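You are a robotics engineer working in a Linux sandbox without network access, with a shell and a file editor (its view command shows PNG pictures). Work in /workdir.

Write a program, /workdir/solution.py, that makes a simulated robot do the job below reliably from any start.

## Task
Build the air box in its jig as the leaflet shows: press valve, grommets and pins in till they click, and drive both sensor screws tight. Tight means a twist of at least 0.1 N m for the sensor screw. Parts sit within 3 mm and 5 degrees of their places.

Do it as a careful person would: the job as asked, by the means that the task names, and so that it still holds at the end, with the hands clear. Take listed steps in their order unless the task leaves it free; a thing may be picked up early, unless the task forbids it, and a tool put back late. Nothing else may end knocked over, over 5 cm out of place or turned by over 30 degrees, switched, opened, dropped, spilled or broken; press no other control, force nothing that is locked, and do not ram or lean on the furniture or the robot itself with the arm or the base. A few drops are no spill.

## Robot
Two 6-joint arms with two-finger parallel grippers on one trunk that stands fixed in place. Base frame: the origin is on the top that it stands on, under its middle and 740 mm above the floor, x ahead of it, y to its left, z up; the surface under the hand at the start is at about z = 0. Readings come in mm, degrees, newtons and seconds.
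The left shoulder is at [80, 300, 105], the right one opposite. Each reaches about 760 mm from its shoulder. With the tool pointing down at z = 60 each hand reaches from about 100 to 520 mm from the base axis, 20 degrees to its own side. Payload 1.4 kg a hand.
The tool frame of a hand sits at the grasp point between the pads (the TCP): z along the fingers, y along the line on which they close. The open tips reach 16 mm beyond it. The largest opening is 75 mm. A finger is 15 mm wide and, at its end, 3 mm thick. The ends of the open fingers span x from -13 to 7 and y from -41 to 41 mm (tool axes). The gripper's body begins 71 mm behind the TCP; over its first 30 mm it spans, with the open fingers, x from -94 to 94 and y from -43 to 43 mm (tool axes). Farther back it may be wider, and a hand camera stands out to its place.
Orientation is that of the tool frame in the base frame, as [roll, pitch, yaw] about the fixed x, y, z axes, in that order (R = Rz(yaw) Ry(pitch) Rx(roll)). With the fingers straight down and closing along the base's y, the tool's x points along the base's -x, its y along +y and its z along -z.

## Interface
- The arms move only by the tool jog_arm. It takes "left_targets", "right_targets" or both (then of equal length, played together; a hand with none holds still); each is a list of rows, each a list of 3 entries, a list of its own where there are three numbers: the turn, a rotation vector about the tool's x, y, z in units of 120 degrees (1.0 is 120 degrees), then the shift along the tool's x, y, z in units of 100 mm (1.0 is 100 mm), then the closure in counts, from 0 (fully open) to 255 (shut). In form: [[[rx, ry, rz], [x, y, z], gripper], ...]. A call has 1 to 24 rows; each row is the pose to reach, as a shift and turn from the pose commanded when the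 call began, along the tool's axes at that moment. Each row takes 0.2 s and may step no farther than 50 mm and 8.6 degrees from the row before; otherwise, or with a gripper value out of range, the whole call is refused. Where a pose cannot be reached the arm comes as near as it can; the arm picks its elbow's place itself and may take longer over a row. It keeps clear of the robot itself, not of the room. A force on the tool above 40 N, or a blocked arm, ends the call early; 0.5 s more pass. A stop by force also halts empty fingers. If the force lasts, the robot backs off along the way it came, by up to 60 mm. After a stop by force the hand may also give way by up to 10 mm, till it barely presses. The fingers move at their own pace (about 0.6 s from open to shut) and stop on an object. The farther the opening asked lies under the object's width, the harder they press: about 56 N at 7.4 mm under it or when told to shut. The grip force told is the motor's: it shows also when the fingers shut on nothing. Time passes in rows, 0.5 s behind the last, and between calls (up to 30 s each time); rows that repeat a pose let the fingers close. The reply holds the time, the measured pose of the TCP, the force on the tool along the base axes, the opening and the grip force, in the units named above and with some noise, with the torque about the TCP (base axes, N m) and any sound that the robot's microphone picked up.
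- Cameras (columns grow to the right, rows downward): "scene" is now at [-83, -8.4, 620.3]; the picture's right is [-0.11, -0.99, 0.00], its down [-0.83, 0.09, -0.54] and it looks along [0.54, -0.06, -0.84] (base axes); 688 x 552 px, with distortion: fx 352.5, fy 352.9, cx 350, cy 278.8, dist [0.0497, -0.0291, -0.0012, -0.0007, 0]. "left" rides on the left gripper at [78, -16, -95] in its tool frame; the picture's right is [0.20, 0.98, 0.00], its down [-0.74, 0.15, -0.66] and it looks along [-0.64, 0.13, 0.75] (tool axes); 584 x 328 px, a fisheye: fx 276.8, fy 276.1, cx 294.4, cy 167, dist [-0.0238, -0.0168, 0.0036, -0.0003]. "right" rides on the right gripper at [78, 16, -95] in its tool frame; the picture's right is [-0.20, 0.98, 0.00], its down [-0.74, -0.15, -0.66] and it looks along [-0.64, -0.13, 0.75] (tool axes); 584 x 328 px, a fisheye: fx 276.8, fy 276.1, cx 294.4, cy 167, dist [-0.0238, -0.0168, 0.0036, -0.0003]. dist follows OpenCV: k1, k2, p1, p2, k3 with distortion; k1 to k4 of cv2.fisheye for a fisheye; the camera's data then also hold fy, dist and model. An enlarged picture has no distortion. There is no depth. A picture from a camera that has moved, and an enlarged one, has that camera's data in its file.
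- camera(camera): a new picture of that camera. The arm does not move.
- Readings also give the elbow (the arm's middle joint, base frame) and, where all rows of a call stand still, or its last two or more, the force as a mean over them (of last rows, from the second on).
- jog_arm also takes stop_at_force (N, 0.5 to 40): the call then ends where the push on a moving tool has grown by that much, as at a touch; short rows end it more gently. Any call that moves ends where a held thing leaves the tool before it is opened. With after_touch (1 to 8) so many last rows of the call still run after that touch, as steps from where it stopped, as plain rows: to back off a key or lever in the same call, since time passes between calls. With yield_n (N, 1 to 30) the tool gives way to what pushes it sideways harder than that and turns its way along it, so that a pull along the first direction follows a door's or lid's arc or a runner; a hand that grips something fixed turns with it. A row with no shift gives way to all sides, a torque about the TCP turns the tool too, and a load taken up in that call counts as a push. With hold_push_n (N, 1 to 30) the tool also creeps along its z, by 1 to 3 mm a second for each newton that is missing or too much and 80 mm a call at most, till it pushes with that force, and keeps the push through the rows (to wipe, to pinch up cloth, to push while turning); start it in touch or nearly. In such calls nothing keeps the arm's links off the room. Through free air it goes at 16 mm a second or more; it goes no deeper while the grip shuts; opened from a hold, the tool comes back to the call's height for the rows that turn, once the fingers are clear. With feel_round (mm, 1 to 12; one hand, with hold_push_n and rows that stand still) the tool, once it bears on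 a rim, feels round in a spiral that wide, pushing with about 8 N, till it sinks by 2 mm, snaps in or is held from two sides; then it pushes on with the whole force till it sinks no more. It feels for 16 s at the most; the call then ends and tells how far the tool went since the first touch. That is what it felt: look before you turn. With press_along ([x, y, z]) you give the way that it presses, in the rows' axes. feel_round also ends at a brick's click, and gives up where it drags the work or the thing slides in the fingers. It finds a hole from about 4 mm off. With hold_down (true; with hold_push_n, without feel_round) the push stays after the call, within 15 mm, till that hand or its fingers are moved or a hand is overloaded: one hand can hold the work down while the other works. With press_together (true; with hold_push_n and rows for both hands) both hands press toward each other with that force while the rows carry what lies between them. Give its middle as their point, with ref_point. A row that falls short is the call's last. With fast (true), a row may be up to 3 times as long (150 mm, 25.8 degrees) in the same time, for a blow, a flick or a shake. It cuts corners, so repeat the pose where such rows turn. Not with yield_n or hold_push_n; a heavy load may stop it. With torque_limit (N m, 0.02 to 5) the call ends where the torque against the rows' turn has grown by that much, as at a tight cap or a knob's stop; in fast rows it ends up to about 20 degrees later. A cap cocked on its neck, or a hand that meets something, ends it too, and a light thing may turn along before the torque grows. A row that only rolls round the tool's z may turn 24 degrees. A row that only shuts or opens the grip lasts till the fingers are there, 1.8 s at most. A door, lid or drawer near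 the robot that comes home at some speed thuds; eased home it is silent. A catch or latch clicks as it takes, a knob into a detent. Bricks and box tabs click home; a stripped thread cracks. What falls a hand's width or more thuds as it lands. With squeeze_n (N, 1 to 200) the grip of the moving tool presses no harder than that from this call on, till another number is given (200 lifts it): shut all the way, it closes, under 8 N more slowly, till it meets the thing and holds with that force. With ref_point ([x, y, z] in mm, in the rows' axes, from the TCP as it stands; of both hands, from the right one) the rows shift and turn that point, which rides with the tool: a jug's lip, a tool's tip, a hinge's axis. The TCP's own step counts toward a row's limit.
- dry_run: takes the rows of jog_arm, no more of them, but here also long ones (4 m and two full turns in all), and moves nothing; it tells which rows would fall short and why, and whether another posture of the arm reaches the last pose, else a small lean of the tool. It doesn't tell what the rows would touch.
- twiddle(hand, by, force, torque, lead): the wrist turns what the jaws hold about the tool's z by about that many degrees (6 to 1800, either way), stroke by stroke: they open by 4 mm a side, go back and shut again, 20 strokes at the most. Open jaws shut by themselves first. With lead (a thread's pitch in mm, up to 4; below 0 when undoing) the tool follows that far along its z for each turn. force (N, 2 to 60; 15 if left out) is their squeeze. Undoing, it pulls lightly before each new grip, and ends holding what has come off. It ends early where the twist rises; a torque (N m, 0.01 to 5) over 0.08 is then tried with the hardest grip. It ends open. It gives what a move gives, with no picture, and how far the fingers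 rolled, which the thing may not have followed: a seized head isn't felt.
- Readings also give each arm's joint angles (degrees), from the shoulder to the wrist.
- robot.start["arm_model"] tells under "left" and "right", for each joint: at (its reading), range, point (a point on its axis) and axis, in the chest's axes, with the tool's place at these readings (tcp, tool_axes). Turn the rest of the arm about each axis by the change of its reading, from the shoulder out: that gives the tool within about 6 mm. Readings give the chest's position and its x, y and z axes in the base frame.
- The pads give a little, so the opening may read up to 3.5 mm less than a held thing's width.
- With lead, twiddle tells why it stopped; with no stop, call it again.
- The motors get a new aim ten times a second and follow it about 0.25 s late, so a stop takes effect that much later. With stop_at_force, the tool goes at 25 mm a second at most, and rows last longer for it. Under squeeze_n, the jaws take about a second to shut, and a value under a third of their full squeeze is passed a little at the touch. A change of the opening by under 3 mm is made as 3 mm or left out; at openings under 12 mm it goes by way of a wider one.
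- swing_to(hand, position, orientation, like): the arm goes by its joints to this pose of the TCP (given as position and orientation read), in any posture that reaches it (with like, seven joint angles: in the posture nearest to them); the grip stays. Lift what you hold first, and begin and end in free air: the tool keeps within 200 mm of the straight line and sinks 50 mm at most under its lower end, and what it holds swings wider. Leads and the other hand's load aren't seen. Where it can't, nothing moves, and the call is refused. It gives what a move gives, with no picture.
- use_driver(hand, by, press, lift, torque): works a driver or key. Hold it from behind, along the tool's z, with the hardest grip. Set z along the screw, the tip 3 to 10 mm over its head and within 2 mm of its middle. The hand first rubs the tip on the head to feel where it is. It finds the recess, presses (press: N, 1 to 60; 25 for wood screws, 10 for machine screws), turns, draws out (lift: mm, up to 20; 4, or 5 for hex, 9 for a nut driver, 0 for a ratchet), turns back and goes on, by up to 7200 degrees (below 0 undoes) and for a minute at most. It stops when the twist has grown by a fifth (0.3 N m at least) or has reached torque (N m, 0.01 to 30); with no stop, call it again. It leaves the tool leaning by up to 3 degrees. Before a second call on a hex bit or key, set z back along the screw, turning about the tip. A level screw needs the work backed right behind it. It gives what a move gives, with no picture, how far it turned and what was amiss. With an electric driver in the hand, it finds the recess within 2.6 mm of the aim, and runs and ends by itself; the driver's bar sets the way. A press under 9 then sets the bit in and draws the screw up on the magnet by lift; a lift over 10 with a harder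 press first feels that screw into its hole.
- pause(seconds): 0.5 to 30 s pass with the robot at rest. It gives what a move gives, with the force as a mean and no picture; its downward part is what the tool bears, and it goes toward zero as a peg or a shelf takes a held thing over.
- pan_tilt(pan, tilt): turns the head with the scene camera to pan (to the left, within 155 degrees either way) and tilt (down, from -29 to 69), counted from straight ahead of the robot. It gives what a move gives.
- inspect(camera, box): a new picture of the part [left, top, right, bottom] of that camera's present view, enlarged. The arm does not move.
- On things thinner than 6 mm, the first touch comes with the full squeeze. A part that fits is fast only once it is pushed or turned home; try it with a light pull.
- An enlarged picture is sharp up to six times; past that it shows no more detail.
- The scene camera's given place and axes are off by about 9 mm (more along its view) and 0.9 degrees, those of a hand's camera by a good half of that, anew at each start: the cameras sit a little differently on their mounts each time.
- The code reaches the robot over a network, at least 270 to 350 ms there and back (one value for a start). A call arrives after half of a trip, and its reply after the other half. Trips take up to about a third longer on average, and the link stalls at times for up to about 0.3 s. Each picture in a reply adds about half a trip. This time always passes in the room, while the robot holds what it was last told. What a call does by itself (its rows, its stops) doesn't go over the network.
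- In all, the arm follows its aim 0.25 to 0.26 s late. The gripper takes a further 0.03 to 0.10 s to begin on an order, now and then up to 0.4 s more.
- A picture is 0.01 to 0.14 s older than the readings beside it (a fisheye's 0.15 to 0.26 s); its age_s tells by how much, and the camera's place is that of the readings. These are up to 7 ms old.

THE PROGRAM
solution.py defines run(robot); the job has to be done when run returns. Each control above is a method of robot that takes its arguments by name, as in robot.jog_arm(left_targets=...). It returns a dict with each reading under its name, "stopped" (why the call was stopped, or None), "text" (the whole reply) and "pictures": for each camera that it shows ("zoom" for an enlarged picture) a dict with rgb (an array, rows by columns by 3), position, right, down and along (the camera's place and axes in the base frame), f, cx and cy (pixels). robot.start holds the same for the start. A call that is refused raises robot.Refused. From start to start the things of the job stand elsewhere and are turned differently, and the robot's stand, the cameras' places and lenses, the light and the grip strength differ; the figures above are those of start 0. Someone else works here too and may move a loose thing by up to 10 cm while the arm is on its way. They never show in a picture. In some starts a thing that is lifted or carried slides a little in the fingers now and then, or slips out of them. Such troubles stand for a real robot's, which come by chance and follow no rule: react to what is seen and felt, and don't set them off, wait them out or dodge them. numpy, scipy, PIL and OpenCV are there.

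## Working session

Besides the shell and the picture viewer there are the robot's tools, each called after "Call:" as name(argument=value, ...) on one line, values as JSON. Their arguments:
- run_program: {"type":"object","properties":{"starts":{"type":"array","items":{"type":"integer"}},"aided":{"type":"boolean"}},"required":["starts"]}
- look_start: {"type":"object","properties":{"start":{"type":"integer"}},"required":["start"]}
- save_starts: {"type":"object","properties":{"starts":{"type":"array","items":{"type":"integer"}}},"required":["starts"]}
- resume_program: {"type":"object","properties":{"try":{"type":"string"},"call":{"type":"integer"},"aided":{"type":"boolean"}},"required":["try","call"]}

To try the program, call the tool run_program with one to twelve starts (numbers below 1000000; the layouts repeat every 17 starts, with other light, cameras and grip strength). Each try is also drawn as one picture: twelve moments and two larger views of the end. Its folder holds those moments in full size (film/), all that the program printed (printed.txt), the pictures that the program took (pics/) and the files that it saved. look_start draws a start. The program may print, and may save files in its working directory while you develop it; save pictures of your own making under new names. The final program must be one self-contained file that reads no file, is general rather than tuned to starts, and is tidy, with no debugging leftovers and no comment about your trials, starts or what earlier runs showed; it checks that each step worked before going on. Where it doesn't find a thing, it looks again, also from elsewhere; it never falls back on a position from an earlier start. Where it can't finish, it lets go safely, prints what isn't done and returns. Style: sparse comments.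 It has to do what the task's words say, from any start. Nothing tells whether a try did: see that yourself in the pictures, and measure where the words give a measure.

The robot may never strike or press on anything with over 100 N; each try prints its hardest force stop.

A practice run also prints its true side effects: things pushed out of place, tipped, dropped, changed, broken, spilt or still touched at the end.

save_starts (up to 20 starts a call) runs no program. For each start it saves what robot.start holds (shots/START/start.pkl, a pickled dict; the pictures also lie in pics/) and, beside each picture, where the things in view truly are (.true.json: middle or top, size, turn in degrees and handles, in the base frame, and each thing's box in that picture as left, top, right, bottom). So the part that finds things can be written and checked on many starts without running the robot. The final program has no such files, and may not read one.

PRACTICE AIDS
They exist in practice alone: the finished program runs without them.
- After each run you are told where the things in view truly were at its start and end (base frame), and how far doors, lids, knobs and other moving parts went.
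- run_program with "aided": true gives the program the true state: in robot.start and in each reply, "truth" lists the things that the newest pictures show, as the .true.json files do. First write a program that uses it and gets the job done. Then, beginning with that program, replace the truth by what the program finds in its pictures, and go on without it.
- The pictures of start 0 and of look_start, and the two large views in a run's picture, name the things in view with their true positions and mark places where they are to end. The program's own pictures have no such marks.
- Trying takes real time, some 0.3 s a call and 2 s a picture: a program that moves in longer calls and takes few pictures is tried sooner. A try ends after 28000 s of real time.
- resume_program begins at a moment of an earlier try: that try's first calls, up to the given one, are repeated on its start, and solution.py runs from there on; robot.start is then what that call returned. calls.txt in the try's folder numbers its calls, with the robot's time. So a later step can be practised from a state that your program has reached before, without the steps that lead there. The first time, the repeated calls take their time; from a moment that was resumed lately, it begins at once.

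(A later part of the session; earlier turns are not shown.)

```bash
cd /workdir; cat src/i_job.py; cat dev/h.py
```

```text
# ---------------------------------------------------------------- the job

class Job:
    def __init__(self, robot):
        self.bench = Bench(robot)
        self.hands = [Hand(robot, name, self.bench) for name in ('left', 'right')]
        self.hand, self.offered, self.seated = None, {}, {}

    def steps(self):
        return ([('find the parts', self.take_stock)]
                + [(f'fit the {seat.kind}', partial(self.fit, seat)) for seat in SEATS]
                + [('tighten a screw', partial(self.tighten, seat)) for seat in SEATS if seat.kind == 'screw'])

    def persist(self, step, tries=8):
        """Does a step, starting afresh with a look at the bench whenever it goes wrong; tells whether it got done."""
        for attempt in range(tries):
            try:
                if attempt:
                    self.recover()
                    self.bench.survey()
                step()
                return True
            except Setback as setback:
                print('Setback:', setback)
                if isinstance(setback, Lost):
                    self.forget(setback.part)
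        return False

    def forget(self, part):
        self.seated = {seat: p for seat, p in self.seated.items() if p is not part}
        self.bench.things = [t for t in self.bench.things if t is not part]
        self.bench.fitted = list(self.seated.values())

    def recover(self):
        """Puts down what is held and takes both arms away."""
        for hand in self.hands:
            if hand.held:
                self.put_away(hand)
            hand.park()

    def finish(self):
        """Leaves the hands empty and clear, whatever else went wrong."""
        for hand in self.hands:
            for _ in range(3):
                with suppress(Setback):
                    if hand.held:
                        self.put_away(hand)
            for _ in range(3):
                with suppress(Setback):
                    hand.park()

    def put_away(self, hand):
        part = hand.held
        hand.rise(15)
        hand.look()
        ground, grips = self.bench.ground(part), Grips([(inv(hand.grip), hand.grip_width, 0.)], GRIPS[part.kind].angles)
        places = [(cost, T) for cost, T, _, _ in self.spots(part)]
        places += [(10, shifted(resting(part.kind, rz(yaw) @ part.T[:3, :3]), T[:3, 3] * (1, 1, 0)))
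                   for _, T in places[::8] for yaw in (0, 45, -45, 90, -90)]
        if not places:
            raise Setback('no bare place on the bench')
        hand.set_down(min(places, key=lambda p: p[0] + norm(between(part.T, p[1])) / 200
                          + grip_costs(hand, part.kind, p[1], ground, grips=grips, slack=3).min())[1])

    def use(self, hand):
        """Clears the bench for this hand; tells whether it was ready for work."""
        self.hand = hand
        for other in self.hands:
            if other is not hand:
                other.park()
        if hand.calibrated:
            return True
        hand.calibrate()
        return False

    def best_hand(self, option):
        """The hand with the cheapest (cost, plan), made ready, and its plan."""
        while True:
            (cost, plan), hand = min(((option(h), h) for h in self.hands), key=lambda o: o[0][0] + (o[1] is not self.hand))
            if not np.isfinite(cost):
                raise Setback('neither hand can get there')
            if self.use(hand):
                return hand, plan

    def watch(self, part):
        hand, q = self.best_hand(lambda h: h.vantage(part))
        hand.travel(q, 30)
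        return hand

    def take_stock(self):
        self.recover()
        self.bench.survey()
        for screw in self.bench.loose('screw'):
            self.watch(screw).see_part(screw)

    def sweep(self, where):
        """Looks with the hands for missing parts, at the chosen ones of the points that are not plainly bare."""
        points = SPOTS[::3, ::3][~self.bench.mat[::3, ::3]]
        points = points[(points[:, 0] > 30) & (norm(np.abs(points[:, :2]) - (60, 300), axis=1) < 560)]
        points[:, 2] = self.bench.ground().height(points) + 6
        points = points[where(points) & (points[:, 2] < 30)]
        for hand in sorted(self.hands, key=lambda h: -h.side * self.bench.one('jig').T[1, 3]):
            if len(points) > 6 and any(map(self.bench.missing, SMALL)):
                self.use(hand)
                points = hand.sweep(points)

    def home(self, seat):
        return self.bench.one(seat.host).T @ pose(seat.at)

    def goals(self, seat):
        """Ways into a seat: straight, and for parts with a long shank also a little tilted."""
        home, tip = self.home(seat), pose((0, 0, SHAPES[seat.kind].corners[:, 2].min()))
        tilts = [rot(rz(a) @ (6, 0, 0)) for a in range(0, 360, 45) if seat.kind in ('pin', 'screw')]
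        return [(0, home, seat.push, seat.lift)] + [(9, home @ tip @ pose(R=R) @ inv(tip), seat.push, seat.lift) for R in tilts]

    def finished_box(self):
        """What is yet to stand in the jig."""
        things = {'jig': self.bench.one('jig')}
        for seat in SEATS:
            things[seat.kind] = Thing(SHAPES[seat.kind], things[seat.host].T @ pose(seat.at), seat.kind)
        return [things[kind] for kind in (*LARGE, 'sensor')]

    def stops(self, part):
        ground = self.bench.ground(part, extra=self.finished_box())
        spots = free_spots(ground, self.bench.mat, min(part.shape.radius, 85), self.hands, self.bench.one('jig').T[:2, 3])
        return [(release, rest) for release, rest in stops_for(part.kind, spots)
                if ground.height(apply(rest, part.shape.points), 2).max() < 1]

    def plan(self, part, goals):
        return cheapest_way(self.hands, part.kind, part.T, goals, self.stops(part), self.bench.ground(part), self.hand)

    def fetch(self, parts, goals):
        """Takes up the part that is easiest to bring to one of the goals; gives the hand and that goal's pose."""
        for _ in range(10):
            ways = [(way, part) for part in parts if (way := self.plan(part, goals()))]
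            if not ways:
                raise Setback(f'no way to move the {parts[0].kind}')
            (_, ((hand, k, T), *later)), part = min(ways, key=lambda w: w[0][0])
            parts = [part]
            if self.use(hand):
                blame = np.exp(-.1 * (np.arange(len(hand.handicap[part.kind])) - k) ** 2)
                hand.handicap[part.kind] += 3 * blame
                taken = hand.pick(part, k)
                hand.handicap[part.kind] -= 3 * blame
                if taken and not later:
                    return hand, T
                if taken:
                    hand.set_down(T)
                    hand.see_part(part)
        raise Setback(f'the {parts[0].kind} does not come to lie as needed')

    def in_the_way(self):
        """The small parts that lie on the jig, or so near that the box would bar the way to them."""
        jig, box = self.bench.one('jig'), self.finished_box()
        for part in self.bench.loose(*SMALL):
            beside = np.abs(apply(inv(jig.T), part.middle)[:2]) - (148, 88)
            if np.all(beside < 8):
                yield part
            elif np.all(beside < 120):
                now, then = (min(grip_costs(hand, part.kind, part.T, ground, slack=2.5).min() for hand in self.hands)
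                             for ground in (self.bench.ground(part), self.bench.ground(part, extra=box)))
                if then > now + 3:
                    yield part

    def make_room(self):
        self.sweep(lambda points: np.all(np.abs(apply(inv(self.bench.one('jig').T), points)[:, :2]) < (190, 130), 1))
        for part in list(self.in_the_way()):
            hand, T = self.fetch([part], partial(self.spots, part))
            hand.set_down(T)
            hand.see_part(part)

    def spots(self, part):
        return [(4 * (not np.allclose(release, rest)), release, 0, 30) for release, rest in self.stops(part)]

    def candidates(self, kind):
        """The loose parts of a kind, searched for if none is known."""
        if not self.bench.loose(kind):
            self.recover()
            self.bench.survey()
        if not self.bench.loose(kind) and kind in SMALL:
            self.sweep(lambda points: points[:, 0] < 660)
        if not self.bench.loose(kind):
            self.bench.mat[:] = False
            raise Setback(f'no {kind} is to be seen')
        return self.bench.loose(kind)

    def fit(self, seat):
        if seat in self.seated:
            return
        if seat.host != 'jig' and not self.bench.all(seat.host):
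            raise Setback(f'the {seat.host} is missing')
        if seat.kind == 'housing':
            self.make_room()
        part, clicked = self.offered.pop(seat, None), False
        if part not in self.bench.things:
            hand, goal = self.fetch(self.candidates(seat.kind), partial(self.goals, seat))
            part = hand.held
            clicked = hand.insert(self.bench.one(seat.host), seat, goal)
        self.offered[seat] = part
        self.secure(part, seat, clicked)
        self.seated[seat] = part
        self.bench.fitted.append(part)

    def secure(self, part, seat, clicked):
        """Makes sure that a part is home, pressing on its top if it is not."""
        for force in (28, 36, 44, 0):
            hand, home = self.watch(part), self.home(seat)
            if seat.kind == 'filter' and home[:3, 0] @ part.T[:3, 0] < 0:
                home = home @ pose(R=rz(180))
            off = hand.gauge(part, home)
            high = off[2] + norm(off[3:5]) * DEG * part.shape.radius / 2 * (seat.kind not in HEADS)
            askew = norm(off[:2]) > 3 or abs(off[5]) > 4
            if not askew and high < 1.5 and (clicked or seat.push < 20 or force != 28):
                part.T = pose(part.T[:3, 3] - off[2] * UP, rz(off[5]) @ home[:3, :3])
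                part.cov = spread((.7, .7, .3, .15, .15, .4))
                return
            if askew or not force:
                break
            force = force if seat.push else force / 3
            hand, _ = self.best_hand(lambda h: h.touch_for(part, force))
            clicked |= hand.push_down(part, force)
        del self.offered[seat]
        raise Setback(f'the {seat.kind} is not home')

    def tighten(self, seat):
        """Turns a screw down with the fingers, checking now and then that it sinks."""
        self.fit(seat)
        screw, cover, hole = self.seated[seat], self.bench.one('cover'), seat.at[:2]
        height, push, tight = seat.at[2] - FLANGE, 5, False
        for _ in range(14):
            before, height = height, self.watch(screw).gauge(screw, cover.T @ pose((*hole, FLANGE)))[2]
            if tight and height < 1:
                return
            if height > 6 and before - height < .3:
                push = min(push + 2, 12)
            foot, ground = apply(cover.T, (*hole, FLANGE)), self.bench.ground(screw)
            hand, tools = self.best_hand(lambda h: widest_stroke(h, foot, ground))
            turn = 500 if height > 6 else 900 if height > 3.5 else 360 * height + 500
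            tight = hand.turn_screw(cover, hole, tools, max(height, 0), math.ceil(turn / (4 * len(tools) - 10)), push)
        raise Setback('the screw does not get tight')


def run(robot):
    job = Job(robot)
    steps = job.steps()
    while steps and job.persist(steps[0][1]):
        del steps[0]
    job.finish()
    print('Not done:', ', '.join(name for name, _ in steps)) if steps else print('The air box is built.')
"""dev harness: logging, overlays, checkpoints"""
from lay import *
import os,time,gzip,traceback,resource
T0=time.time(); R_=[None]
def fm(x):
    if isinstance(x,np.ndarray): return '['+' '.join(f'{v:.1f}' for v in x.ravel())+']'
    if isinstance(x,(float,np.floating)): return f'{x:.2f}'
    return str(x)
def log(*a):
    with open('log.txt','a') as f: print(f'{R_[0].n if R_[0] else 0:4d}',*map(fm,a),file=f)
def things_of(r):
    t=r.get('truth',[]); return t.get('things',[]) if isinstance(t,dict) else t
class Rec:
    def __init__(s,robot): s.robot=robot; s.start=robot.start; s.Refused=robot.Refused; s.n=0; s.last=robot.start; s.truth=[]; s.t=0; R_[0]=s
    def __getattr__(s,n):
        def f(**k):
            s.n+=1
            if time.time()-T0>LIMIT[0]: raise TimeoutError('time cap')
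            r=getattr(s.robot,n)(**k); s.last=r; s.t=r.get('time_s',s.t)
            if n in('inspect','camera'): s.truth=things_of(r)
            return r
        return f
def tr(part,T=None):
    """truth minus belief"""
    T=part.T if T is None else T; m=apply(T,part.shape.middle)
    c=[t for t in R_[0].truth if NAMES.get(t['name'])==part.kind]
    if not c: return ''
    t=min(c,key=lambda t:norm(np.array(t['centre'])-m))
    tilt=angle(T[:3,2],UP)
    yaw='' if part.kind in HEADS else f" dyaw {wrap(t['yaw']-heading(T[:3,0])):.0f}"
    return f"TRUE-est {fm(np.array(t['centre'])-m)} tilt {t['tilt']}/{tilt:.0f}{yaw}"
def snap(hand,view,tag):
    os.makedirs('ov',exist_ok=True); o=hand.around()
    cv2.imwrite(f'ov/{view.n:04d}_{tag}.jpg',overlay(view,[t for t in hand.bench.things if t.kind in SHAPES and t.kind not in('pole','base')]+o[-1:],o,1.4)[...,::-1],[1,85])
def around(cls,name,before=None,after=None):
    f=getattr(cls,name)
    def g(self,*a,**k):
        x=before(self,*a,**k) if before else None
        try: r=f(self,*a,**k)
        except Exception as e:
            if after: after(self,e,x,*a,**k)
            raise
        if after: after(self,r,x,*a,**k)
        return r
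    setattr(cls,name,g)
def instrument(robot):
    ok=lambda r: not isinstance(r,Exception)
    around(Hand,'locate',lambda s,v,*a: s.camera()[0],lambda s,r,T,v,o,*a: ok(r) and log('      locate',s.name[0],between(T,v.T),*[f'{x.kind[:3]}{v.support(x,o)[0]:.2f}' for x in r]))
    def pic(s,v,x,*a):
        if not ok(v): return
        v.n=robot.n; s._v=v; os.makedirs('st',exist_ok=True)
        d={k:getattr(s,k) for k in ('name','x','P','q','way','eye','given_eye','grip','taken','grip_width','width','grey')}
        B=s.bench
        pickle.dump(dict(arm=d,held=B.things.index(s.held) if s.held else None,things=[(t.kind,t.T,t.cov,t in B.fitted) for t in B.things],truth=robot.truth,pic=dict(f=v.f,cx=v.c[0]+.5,cy=v.c[1]+.5)),open(f'st/{v.n:04d}.pkl','wb'))
    around(Arm,'picture',None,pic)
    around(Hand,'look',None,lambda s,r,x,*a: ok(r) and not a and snap(s,r,s.name[0]+'_look'))
    def seen(s,r,T,p):
        log('    see',p.kind,r if not ok(r) or not r else '',between(T,p.T),'sup',s._v.support(p,s.around())[0],tr(p)); snap(s,s._v,s.name[0]+'_see')
    around(Hand,'see_part',lambda s,p:p.T,seen)
    def gauged(s,r,x,p,home):
        log('    gauge',p.kind,r,'sup',s._v.support(p,s.around())[0],tr(p)); snap(s,s._v,s.name[0]+'_gauge')
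    around(Hand,'gauge',None,gauged)
    around(Hand,'see_grip',lambda s,v:s.grip,lambda s,r,G,v: (log('    grip',between(G,s.grip),'sup',s._v.support(s.held,s.around())[0] if s.held else r,'w',s.width,tr(s.held,s.T@s.grip) if s.held else ''),s._v is not v and snap(s,s._v,s.name[0]+'_grip')))
    around(Arm,'settle',None,lambda s,r,x,*a,**k: log('      settle',r))
    around(Hand,'find_eye',None,lambda s,r,x,v: log('      eye',r,between(s.given_eye,s.eye)))
    around(Hand,'calibrate',lambda s: log('  calibrate',s.name))
    around(Hand,'sweep',lambda s,p: log('  sweep',s.name,len(p),[k for k in SMALL if s.bench.missing(k)]))
    around(Hand,'pick',lambda s,p,k: log('  pick',s.name,p.kind,'k',k,'at',p.middle,'tilt',round(angle(p.T[:3,2],UP))),lambda s,r,x,p,k: r is not True and log('  pick ->',r,'w',s.width))
    around(Hand,'way_in',None,lambda s,r,x,p,tool,w: ok(r) and log('    way_in lean',round(angle(tool[:3,2],-UP)),'aside',norm(r[0][:3,3]-tool[:3,3]),'spare',r[1]-w))
    around(Hand,'shut',None,lambda s,r,x: log('    shut',s.width))
    around(Hand,'set_down',lambda s,T: log('  set_down',T[:3,3],'tilt',round(angle(T[:3,2],UP))))
    around(Hand,'insert',lambda s,h,seat,g: log('  insert',seat.kind,'tilt',round(angle(g[:3,2],UP))))
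    around(Hand,'enter',None,lambda s,r,x,tool,d: log('    enter',r,between(tool,s.T),s.sounds))
    around(Hand,'press',None,lambda s,r,x,tool,p,most: log('    press',most,r,between(tool,s.T),s.sounds))
    around(Hand,'push_down',lambda s,p,f: log('  push_down',s.name,p.kind,f))
    around(Hand,'turn_screw',lambda s,c,h,t,height,n,push: log('  turn_screw',s.name,'h',height,'strokes',n,'window',4*len(t),'push',push),lambda s,r,*a: log('  turn_screw ->',r))
    around(Hand,'stroke',None,lambda s,r,*a: log('      stroke w',s.width,'M',s.twist))
    around(Job,'plan',lambda *a: time.process_time(),lambda s,r,t,p,g: log('      plan',p.kind,p.middle,f'{time.process_time()-t:.1f}s',*([r[0]]+[f"{a.name[0]}{angle(GRIPS[p.kind].poses[k][:3,2],-UP):.0f}" for a,k,T in r[1]] if r and ok(r) else [r])))
    def surveyed(s,r,x):
        log('  survey',r or '',*[f'MISSING {k}' for k in (*PLATES,*LARGE,*SMALL) if s.missing(k)])
        full=robot.truth
        for t in s.loose(*LARGE,*SMALL):
            robot.truth=s._truth; d=tr(t)
            c=[u for u in s._truth if NAMES.get(u['name'])==t.kind]
            if not c or min(norm(np.array(u['centre'])-t.middle) for u in c)>3: log('    found',t.kind,t.middle,d)
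    around(Bench,'survey',None,surveyed)
    around(Bench,'find_table',lambda s,m: setattr(s,'_truth',robot.truth))
    def called(s,r,x,*a,**k):
        ex=[l for l in robot.last['text'].splitlines() if not l.startswith(('left_','right_','time_s','chest','head','truth','left joints','right joints'))]
        if ex or not ok(r): log('    TEXT',str(ex[:3])[:200],r or '')
    around(Arm,'call',None,called)
    around(Job,'recover',lambda s: log('  recover'))
    import builtins; p=builtins.print
    def pr(*a,**k):
        if 'file' not in k:
            log('!!',*a)
            if sys.exc_info()[1]: log('   at',*[f.name for f in traceback.extract_tb(sys.exc_info()[2]) if f.name!='g'])
        p(*a,**k)
    builtins.print=pr

import glob as G
def rundir(run): return f'/workdir/runs/{run}' if isinstance(run,str) else sorted(G.glob(f'/workdir/runs/*_start{run}'))[-1]
def picfile(run,n):
    run=rundir(run); calls=[int(l.split()[0]) for l in open(run+'/calls.txt') if 'inspect' in l]
    files=sorted(G.glob(run+'/pics/*_zoom.png'),key=lambda f:int(os.path.basename(f).split('_')[0]))
    return files[calls.index(n)-len(calls)]
def restore(run,n):
    file=picfile(run,n); run=rundir(run)
    d=pickle.load(open(f'{run}/st/{n:04d}.pkl','rb'))
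    class R: start=pickle.load(open('/workdir/shots/0/start.pkl','rb'))
    job=Job(R); b=job.bench; b.things=[]
    for k,T,c,f in d['things']:
        t=Thing(SHAPES[k],T,k); t.cov=c; b.things.append(t)
        if f: b.fitted.append(t)
    h=job.hands[d['arm']['name']=='right']; h.__dict__.update(d['arm']); h.held=b.things[d['held']] if d['held'] is not None else None
    p=d['pic']; p['rgb']=cv2.imread(file)[...,::-1].copy()
    def picture(*a):
        v=View(p,None); v.T,v.cov,_=h.camera(); h._v=v; return v
    h.picture=picture; R_[0]=R; R.truth=d['truth']; R.n=n; h.job=job
    return h,picture()

class _P(pickle.Pickler):
    def persistent_id(s,o):
        if isinstance(o,Rec): return 'robot'
        if isinstance(o,Shape):
            for k,v in SHAPES.items():
                if v is o: return k
        if isinstance(o,View): return 'none'
def checkpoint(robot,job,i):
    os.makedirs('cp',exist_ok=True)
    for t in job.bench.things: t.relief=None
    with gzip.open(f'cp/{i}.pkl','wb',1) as f: _P(f).dump((job,robot.n))
def load(robot,path):
    class U(pickle.Unpickler):
        def persistent_load(s,k): return robot if k=='robot' else None if k=='none' else SHAPES[k]
    return U(gzip.open(path)).load()
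def verdict(robot):
    T=things_of(robot.inspect(camera='scene',box=[0,0,688,552]))
    s=int(os.getcwd().split('start')[-1].split('_')[0]); dx,dy=SHIFT[s%17]
    for t in T:
        if t['name'] in NAMES: log('END',NAMES[t['name']],np.array(t['centre'])-(335+dx,-100+dy,0),t['yaw'],t['tilt'],t['foot_top_z'])
def mosaic(robot,job):
    if not robot.start.get('truth'): return
    s=int(os.getcwd().split('start')[-1].split('_')[0]); f=f'/workdir/mos/{s}.pkl'
    if any(int(os.path.basename(g)[:-4])%17==s%17 for g in G.glob('/workdir/mos/*.pkl')): return
    job.recover(); tiles=[]; T=[]
    for b in [[0,0,688,552]]+[[x,y,x+120,y+96] for x in np.linspace(0,568,6).tolist() for y in (182,274,365,456)]:
        r=robot.inspect(camera='scene',box=b); p=dict(r['pictures']['zoom']); p['rgb']=cv2.imencode('.png',p['rgb'])[1]; tiles.append((b,p)); T+=things_of(r)
    pickle.dump(dict(start=robot.start,truth=T,tiles=tiles),open(f,'wb'))
def main(robot,cp=None,last=99,skip=()):
    robot=Rec(robot); first=0
    if cp: job,robot.n=load(robot,cp); first=int(os.path.basename(cp)[:-4])
    else: job=Job(robot)
    instrument(robot)
    try:
        for i,(name,step) in list(enumerate(job.steps()))[first:last+1]:
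            if i in skip: continue
            if i==0: mosaic(robot,job)
            checkpoint(robot,job,i)
            log('STEP',i,name,f'robot {robot.t:.0f}s real {time.time()-T0:.0f}s cpu {time.process_time():.0f}s mem {resource.getrusage(0).ru_maxrss//1024}')
            if not job.persist(step,TRIES[0]): log('GAVE UP',name); break
        else: checkpoint(robot,job,i+1); log('STEP',i+1,'end',f'robot {robot.t:.0f}s real {time.time()-T0:.0f}s cpu {time.process_time():.0f}s')
        if last==99: job.finish(); verdict(robot)
    except Exception: log('CRASH',traceback.format_exc()[-1500:])
TRIES=[3]; LIMIT=[5400]
```

```bash
cd /workdir; cat src/e_arm.py
```

```text
# ---------------------------------------------------------------- the arms

LOW, HIGH = np.array([-148, -88, 2, -88, -88, -118.]), np.array([148, 118, 175, 88, 88, 118.])
FOREARM, TOOL = np.array([-60, 0, 245.]), np.array([44, 0, 166.3])
STIFFNESS = np.array([80, 80, 80, 10, 10, 10.])
FRICTION = np.array([.4, 1, .8, .7, .55, .5])
PLAY = np.array([.14, .05, .02, .05, .05, .05])
OPEN = 75.
SUBSETS = [used for n in range(1, 7) for used in itertools.combinations(range(6), n)]


def hinge(axis, angles, offset):
    """Poses that are shifted by offset and then turned about one of their axes."""
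    T = np.zeros(np.shape(angles) + (4, 4))
    i, j = (axis + 1) % 3, (axis + 2) % 3
    T[..., axis, axis] = T[..., 3, 3] = 1
    T[..., i, i] = T[..., j, j] = np.cos(angles * DEG)
    T[..., j, i] = np.sin(angles * DEG)
    T[..., i, j] = -T[..., j, i]
    T[..., :3, 3] = offset
    return T


def links(side, q):
    """The frames at the six joints and at the tool, for any number of joint vectors."""
    a, b, c, d, e, f = np.moveaxis(np.asarray(q, float), -1, 0)
    steps = [hinge(2, a, (60, 300 * side, 105.1)), hinge(1, b, (20, 0, 0)), hinge(1, c, (0, 0, 264)),
             hinge(1, d, FOREARM), hinge(0, -e, (0, 0, 74)), hinge(2, f, (0, 0, 0)), pose(TOOL)]
    return list(itertools.accumulate(steps, np.matmul))


def solve(side, T):
    """Joint angles for any number of tool poses; nan where out of reach."""
    R = T[..., :3, :3]
    wrist = T[..., :3, 3] - R @ TOOL - (60, 300 * side, 105.1)
    a = np.arctan2(wrist[..., 1], wrist[..., 0])
    cos, sin = np.cos(a)[..., None], np.sin(a)[..., None]
    ahead, across = cos * R[..., 0, :] + sin * R[..., 1, :], cos * R[..., 1, :] - sin * R[..., 0, :]
    e = np.arcsin(np.clip(across[..., 2], -1, 1))
    f = np.arctan2(across[..., 0], across[..., 1])
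    pitch = np.arctan2(ahead[..., 2], R[..., 2, 2])
    r = np.hypot(wrist[..., 0], wrist[..., 1]) - 20 - 74 * np.sin(pitch)
    z = wrist[..., 2] - 74 * np.cos(pitch)
    length = norm(FOREARM)
    k = (r * r + z * z - 264 ** 2 - length ** 2) / (2 * 264 * length)
    bend = np.arccos(np.where(np.abs(k) < 1, k, np.nan))
    b = np.arctan2(r, z) - np.arctan2(length * np.sin(bend), 264 + length * k)
    c = bend - math.atan2(FOREARM[0], FOREARM[2])
    return wrap(np.stack([a, b, c, pitch - b - c, e, f], -1) / DEG)


def leeway(q):
    """How far the joints are from their stops and the elbow from being straight."""
    room = np.minimum(np.minimum(q - LOW, HIGH - q).min(-1), np.minimum(q[..., 2] - 26, 82 - np.abs(q[..., 4])))
    return np.nan_to_num(room, nan=-99.)


def jacobian(frames, point):
    """The nudge of a point on the tool for a degree at each joint."""
    axes = np.stack([sign * F[..., :3, k] for F, k, sign in zip(frames, (2, 1, 1, 1, 0, 2), (1, 1, 1, 1, -1, 1))], -2)
    arms = np.stack([point - F[..., :3, 3] for F in frames[:6]], -2)
    return np.swapaxes(np.concatenate([np.cross(axes, arms) * DEG, axes], -1), -1, -2)


def wind_up(frames, force, point):
    """How much farther the joints must be sent for a point of the tool to push with this force."""
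    return force @ jacobian(frames, point)[..., :3, :] / (1000 * DEG * DEG * STIFFNESS)


def carried(lever):
    """Turns a nudge about one point into the same nudge about a point this far off."""
    M = np.eye(6)
    M[:3, 3:] = np.cross(np.eye(3), lever).T * DEG
    return M


def holding_torques(frames):
    masses = [(1.5, 2, (0, 0, 0)), (1., 2, FOREARM / 2), (.45, 3, (0, 0, 10)), (.4, 5, (0, 0, 35)), (.9, 6, (-25, 0, -95))]
    torques = np.zeros(6)
    for k, (mass, link, point) in enumerate(masses):
        point = (frames[1][:3, 3] + frames[2][:3, 3]) / 2 if k == 0 else apply(frames[link], point)
        torques[:k + 2] -= (9.81e-3 * mass / DEG * jacobian(frames, point)[2])[:k + 2]
    return torques


def tool_pose(reply, name):
    return pose(reply[name + '_position'], Rotation.from_euler('xyz', reply[name + '_orientation'], degrees=True).as_matrix())


def rows_for(moves, openings):
    """Rows for the robot, with turns that go on past half a turn without a jump."""
    rows, turn = [], np.zeros(3)
    for move, opening in zip(moves, openings):
        v = rotvec(move)
        turn = min(v, v - 360 * unit(v), key=lambda x: norm(x - turn))
        rows.append([(turn / 120).tolist(), (move[:3, 3] / 100).tolist(), round(255 * (1 - np.clip(opening / OPEN, 0, 1)))])
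    return rows


def camera_pose(picture):
    axes = np.column_stack([picture['right'], picture['down'], picture['along']])
    return pose(picture['position'], Rotation.from_matrix(axes).as_matrix())


class Setback(Exception):
    """A step failed in a way that a new look may mend."""


class Stopped(Setback):
    """A move ended early."""


class Arm:
    """One arm: its readings, a filter for where it truly is, and moves that allow for its soft joints.

    The filter holds joint offsets, give under the arm's weight, a nudge of the base, a nudge of the tool
    in its own axes, and what is left over near the present posture.
    """
    OFFSETS, GIVE, BASE, MOUNT, LOCAL = slice(0, 6), slice(6, 10), slice(10, 16), slice(16, 22), slice(22, 28)
    LEFT_OVER = np.array([.7, .7, .7, .15, .15, .15])

    def __init__(self, robot, name):
        self.robot, self.name, self.side = robot, name, 1 if name == 'left' else -1
        self.x = np.zeros(28)
        self.x[self.GIVE] = .06, .03, .22, .3
        self.P = np.diag(np.square(np.r_[.7, .5, .5, 2, 2.5, 2.5, .06, .06, .15, .2, 7, 7, 2, .4, .6, .7,
                                         1.2, .6, 1.2, .5, .5, .5, self.LEFT_OVER]))
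        self.lens = robot.start['pictures'][name]
        self.eye = self.given_eye = inv(tool_pose(robot.start, name)) @ camera_pose(self.lens)
        self.q, self.way = None, np.zeros(6)
        self.drag, self.drag_cov = np.c_[np.zeros(6), FRICTION], np.array([np.diag([.25, .2]) ** 2] * 6)
        self.held, self.calibrated, self.in_step = None, False, False
        self.opening, self.sounds, self.refused = OPEN, '', []
        self.read(robot.start)
        self.aim = self.q.copy()

    def read(self, reply):
        j = reply[self.name + '_joint angles']
        self.track(np.array([-self.side * j[0], j[1], j[3], j[4], self.side * (j[5] - 90), -self.side * j[6]]),
                   tool_pose(reply, self.name))
        self.width, self.twist = reply[self.name + '_width'], reply[self.name + '_moment'][2]

    def track(self, q, T):
        """Takes the joint readings q, made finer by the tool's pose as read."""
        frames = links(self.side, q)
        J = jacobian(frames, T[:3, 3]) / np.array([[.1]] * 3 + [[.05]] * 3)
        q = q + np.linalg.solve(J.T @ J + 400 * np.eye(6), J.T @ (between(frames[-1], T) / ([.1] * 3 + [.05] * 3)))
        if self.q is not None:
            self.way = np.clip(self.way + (q - self.q) / .15, -1, 1)
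            keep = np.ones(28)
            keep[self.LOCAL] = math.exp(-norm((q - self.q) * [2, 2, 2, 1, 1, .5]) / 120)
            self.x *= keep
            self.P *= np.outer(keep, keep)
            self.P[self.LOCAL, self.LOCAL] += np.diag(self.LEFT_OVER ** 2 * (1 - keep[-1] ** 2))
        self.q = q

    def model(self, q, way=0.):
        """The true tool pose at these readings, and how it changes with the filter's state."""
        torques = holding_torques(links(self.side, q))[1:5]
        frames = links(self.side, q + self.x[self.OFFSETS] + np.r_[0, self.x[self.GIVE] * torques, 0] - PLAY * way)
        foot = pose(frames[0][:3, 3])
        T = nudged(foot, self.x[self.BASE]) @ inv(foot) @ frames[-1] @ nudged(np.eye(4), self.x[self.MOUNT])
        J = jacobian(frames, frames[-1][:3, 3])
        return nudged(T, self.x[self.LOCAL]), np.hstack(
            [J, J[:, 1:5] * torques, carried(T[:3, 3] - foot[:3, 3]), np.kron(np.eye(2), T[:3, :3]), np.eye(6)])

    @property
    def T(self):
        return self.model(self.q, self.way)[0]

    @property
    def offsets(self):
        """About what must be added to the readings to give the joints' true angles."""
        return self.x[self.OFFSETS] + np.r_[0, self.x[self.GIVE] * (5, 4, .3, 0), 0]

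    @property
    def ends(self):
        """What must go before and after a pose of the nominal arm to give the true one."""
        foot = pose((60, 300 * self.side, 105))
        return nudged(foot, self.x[self.BASE]) @ inv(foot), nudged(np.eye(4), self.x[self.MOUNT])

    def frames(self, q):
        """Nearly the true frames of the joints and the tool, for any number of readings."""
        base, mount = self.ends
        *frames, tool = links(self.side, q + self.offsets)
        return [base @ frame for frame in frames] + [base @ tool @ mount]

    def reach(self, T):
        """Nearly the readings for any number of true tool poses."""
        base, mount = self.ends
        return solve(self.side, inv(base) @ T @ inv(mount)) - self.offsets

    def joints(self, T, way=0.):
        """The readings at which the tool is truly at T."""
        q = rough = self.reach(T)
        for _ in range(3):
            if not np.isnan(q).any():
                q = q + rough - self.reach(self.model(q, way)[0])
        return q

    def camera(self):
        """The camera's pose, its covariance, and how it changes with the filter's state."""
        T, J = self.model(self.q, self.way)
        J = carried(T[:3, :3] @ self.eye[:3, 3]) @ J
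        return T @ self.eye, J @ self.P @ J.T, J

    def picture(self, centre, radius=math.inf):
        """A view from the hand's camera that takes in a ball, or as much round its middle as there is."""
        p, size = apply(inv(self.camera()[0]), centre), np.array(self.lens['rgb'].shape[1::-1])
        half = np.clip(self.lens['f'] * radius / norm(p), size[0] / 12, size[1] / 2)
        middle = (self.lens['cx'], self.lens['cy']) + self.lens['f'] * angle(p, UP) * DEG * unit(p[:2])
        middle = np.clip(middle, half + (50, 0), size - half - (50, 0))
        zoom = self.robot.inspect(camera=self.name, box=np.r_[middle - half, middle + half].tolist())['pictures']['zoom']
        T = camera_pose(zoom) @ inv(self.given_eye)
        if norm(between(links(self.side, self.q)[-1], T)) > .4:
            self.track(solve(self.side, T), T)
        T, cov, _ = self.camera()
        view = View(zoom, T)
        view.cov = cov
        return view

    def learn(self, seen, cov):
        """Takes in a camera pose that was fitted with camera() as its prior."""
        T, prior, J = self.camera()
        gain = self.P @ J.T @ np.linalg.inv(prior)
        self.x += gain @ between(T, seen)
        self.P += gain @ (cov - prior) @ gain.T

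    def call(self, control, **arguments):
        try:
            reply = getattr(self.robot, control)(**arguments)
        except self.robot.Refused as refusal:
            self.aim, self.in_step = self.q.copy(), False
            raise Stopped(str(refusal)) from None
        self.read(reply)
        self.sounds += ''.join(line for line in reply['text'].splitlines() if line.startswith('heard'))
        if reply['stopped'] or 'out of reach' in reply['text']:
            self.aim, self.in_step = self.q.copy(), False
            self.drag_cov[:, 0, 0] += 1
            raise Stopped(reply['stopped'] or 'out of reach')

    def play(self, aims, openings=None):
        """Sends the joints through these aims, one for each row, with more rows where a step is too long."""
        self.fall_in()
        rows, last = [], self.aim
        for aim, opening in zip(aims, openings or [self.opening] * len(aims)):
            aim = np.clip(aim, LOW + .3, HIGH - .3)
            for n in itertools.count(1):
                path = np.linspace(last, aim, n + 1)
                poses = links(self.side, path)[-1]
                if all(norm(d[:3]) < 46 and norm(d[3:]) < 8.3 for d in map(between, poses, poses[1:])):
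                    break
            rows += [(q, T, opening) for q, T in zip(path[1:], poses[1:])]
            last = aim
        for first in range(0, len(rows), 24):
            path, poses, widths = zip(*rows[first:first + 24])
            targets = rows_for(inv(links(self.side, self.aim)[-1]) @ np.array(poses), widths)
            self.aim, self.opening = path[-1], widths[-1]
            self.call('jog_arm', **{self.name + '_targets': targets})

    def check(self, path, opening):
        """Asks whether the robot's own guard lets these postures pass, and remembers the first that it doesn't."""
        self.fall_in()
        rows = rows_for(inv(links(self.side, self.aim)[-1]) @ links(self.side, path)[-1], [opening] * len(path))
        short = re.search(r'row (\d+): the arm would meet', self.robot.dry_run(**{self.name + '_targets': rows})['text'])
        if short:
            self.refused.append(path[int(short[1]) - 1])
            raise Setback('the arm would meet the robot')

    def fall_in(self):
        """After a stop the motors' aim is not known; a move to a pose given outright sets it again."""
        if not self.in_step:
            T = links(self.side, self.q)[-1]
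            self.aim, self.in_step, self.drag[:, 0] = self.q.copy(), True, 0
            with suppress(Stopped):
                self.call('swing_to', hand=self.name, position=T[:3, 3].tolist(),
                          orientation=Rotation.from_matrix(T[:3, :3]).as_euler('xyz', degrees=True).tolist())

    def fingers(self, opening):
        self.play([self.aim], [opening])

    def lag(self, way):
        """How far the aim must lead each joint for it to move this way."""
        return self.drag[:, 0] + way * self.drag[:, 1]

    def steer(self, path, rest=2, free=True, push=0., opening=None):
        """Follows joint readings, a row for each, then rests. Without a push, it ends with the joints at ease."""
        before, path = self.q, np.array(path)
        steps = np.diff(np.vstack([before, path]), axis=0)
        ways, way = [], np.zeros(6)
        for step in steps[::-1]:
            way = np.where(np.abs(step) > .03, np.sign(step), way)
            ways.insert(0, way)
        for k in range(1, len(ways)):
            ways[k] = np.where(ways[k] == 0, ways[k - 1], ways[k])
        aims = [q + self.lag(way) + push for q, way in zip(path, ways)]
        last = aims[-1]
        aims += [last] * rest + ([] if np.any(push) else [path[-1] + self.lag(0)])
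        self.play(aims, None if opening is None else [opening] * len(aims))
        travel = np.abs(steps).sum(0)
        self.drag_cov += np.minimum(travel.max() / 25, 1) * np.diag([.2, .06]) ** 2 + np.diag([.04, .02]) ** 2
        for j in np.nonzero(ways[-1] * free)[0]:
            h = np.array([1, ways[-1][j]])
            gain = self.drag_cov[j] @ h / (h @ self.drag_cov[j] @ h + (.08 + .01 * min(travel.max(), 15)) ** 2)
            self.drag[j] += gain * np.clip(last[j] - self.q[j] - h @ self.drag[j], -1, 1)
            self.drag_cov[j] -= np.outer(gain, h @ self.drag_cov[j])
            self.way[j] = ways[-1][j]

    def line(self, T, step=12., **options):
        """A straight move of the tool, from where it is."""
        start, d = self.T, between(self.T, T)
        n = math.ceil(max(norm(d[:3]) / step, norm(d[3:]) / 6, 1))
        way = np.clip((self.joints(T) - self.q) / .15 + self.way, -1, 1)
        path = np.array([self.joints(nudged(start, d * k / n), way) for k in range(1, n + 1)])
        if np.isnan(path).any():
            raise Stopped('out of reach')
        self.steer(np.where(np.abs(path - self.q).max(0) < .12, self.q, path), **options)

    def settle(self, T, point=(1, 0, 12), weights=None, within=.5, tries=5):
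        """Brings a point of the tool to its place at T with as few joints as will do; gives what it is still off by.

        A joint cannot slide by less than a few tenths of a degree, so it backs off and comes again.
        """
        weights = np.diag([1, 1, 1, .25, .25, .25]) if weights is None else weights
        for attempt in range(tries + 1):
            here = self.T @ pose(point)
            d = weights @ between(here, T @ pose(point))
            if attempt == tries or norm(d) < within:
                return norm(d)
            J = weights @ jacobian(self.frames(self.q), here[:3, 3])
            options = []
            for used in map(list, SUBSETS):
                step = np.zeros(6)
                step[used] = np.linalg.solve(J[:, used].T @ J[:, used] + .01 * np.eye(len(used)), J[:, used].T @ d)
                options.append((norm(np.r_[J @ step - d, .13 * J[:, used].ravel()]) + .02 * len(used), step, used))
            _, step, used = min(options, key=lambda o: o[0])
            way = np.zeros(6)
            way[used] = np.where(np.abs(step) > .45, np.sign(step), np.where(self.way < 0, -1, 1))[used]
            goal = self.q + step + PLAY * (way - self.way) * np.abs(way)
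            back = np.where((goal - self.q) * way > .45, self.q, goal - .55 * way)
            self.steer([back] * 2 * bool(np.any(back != self.q)) + [goal])
```

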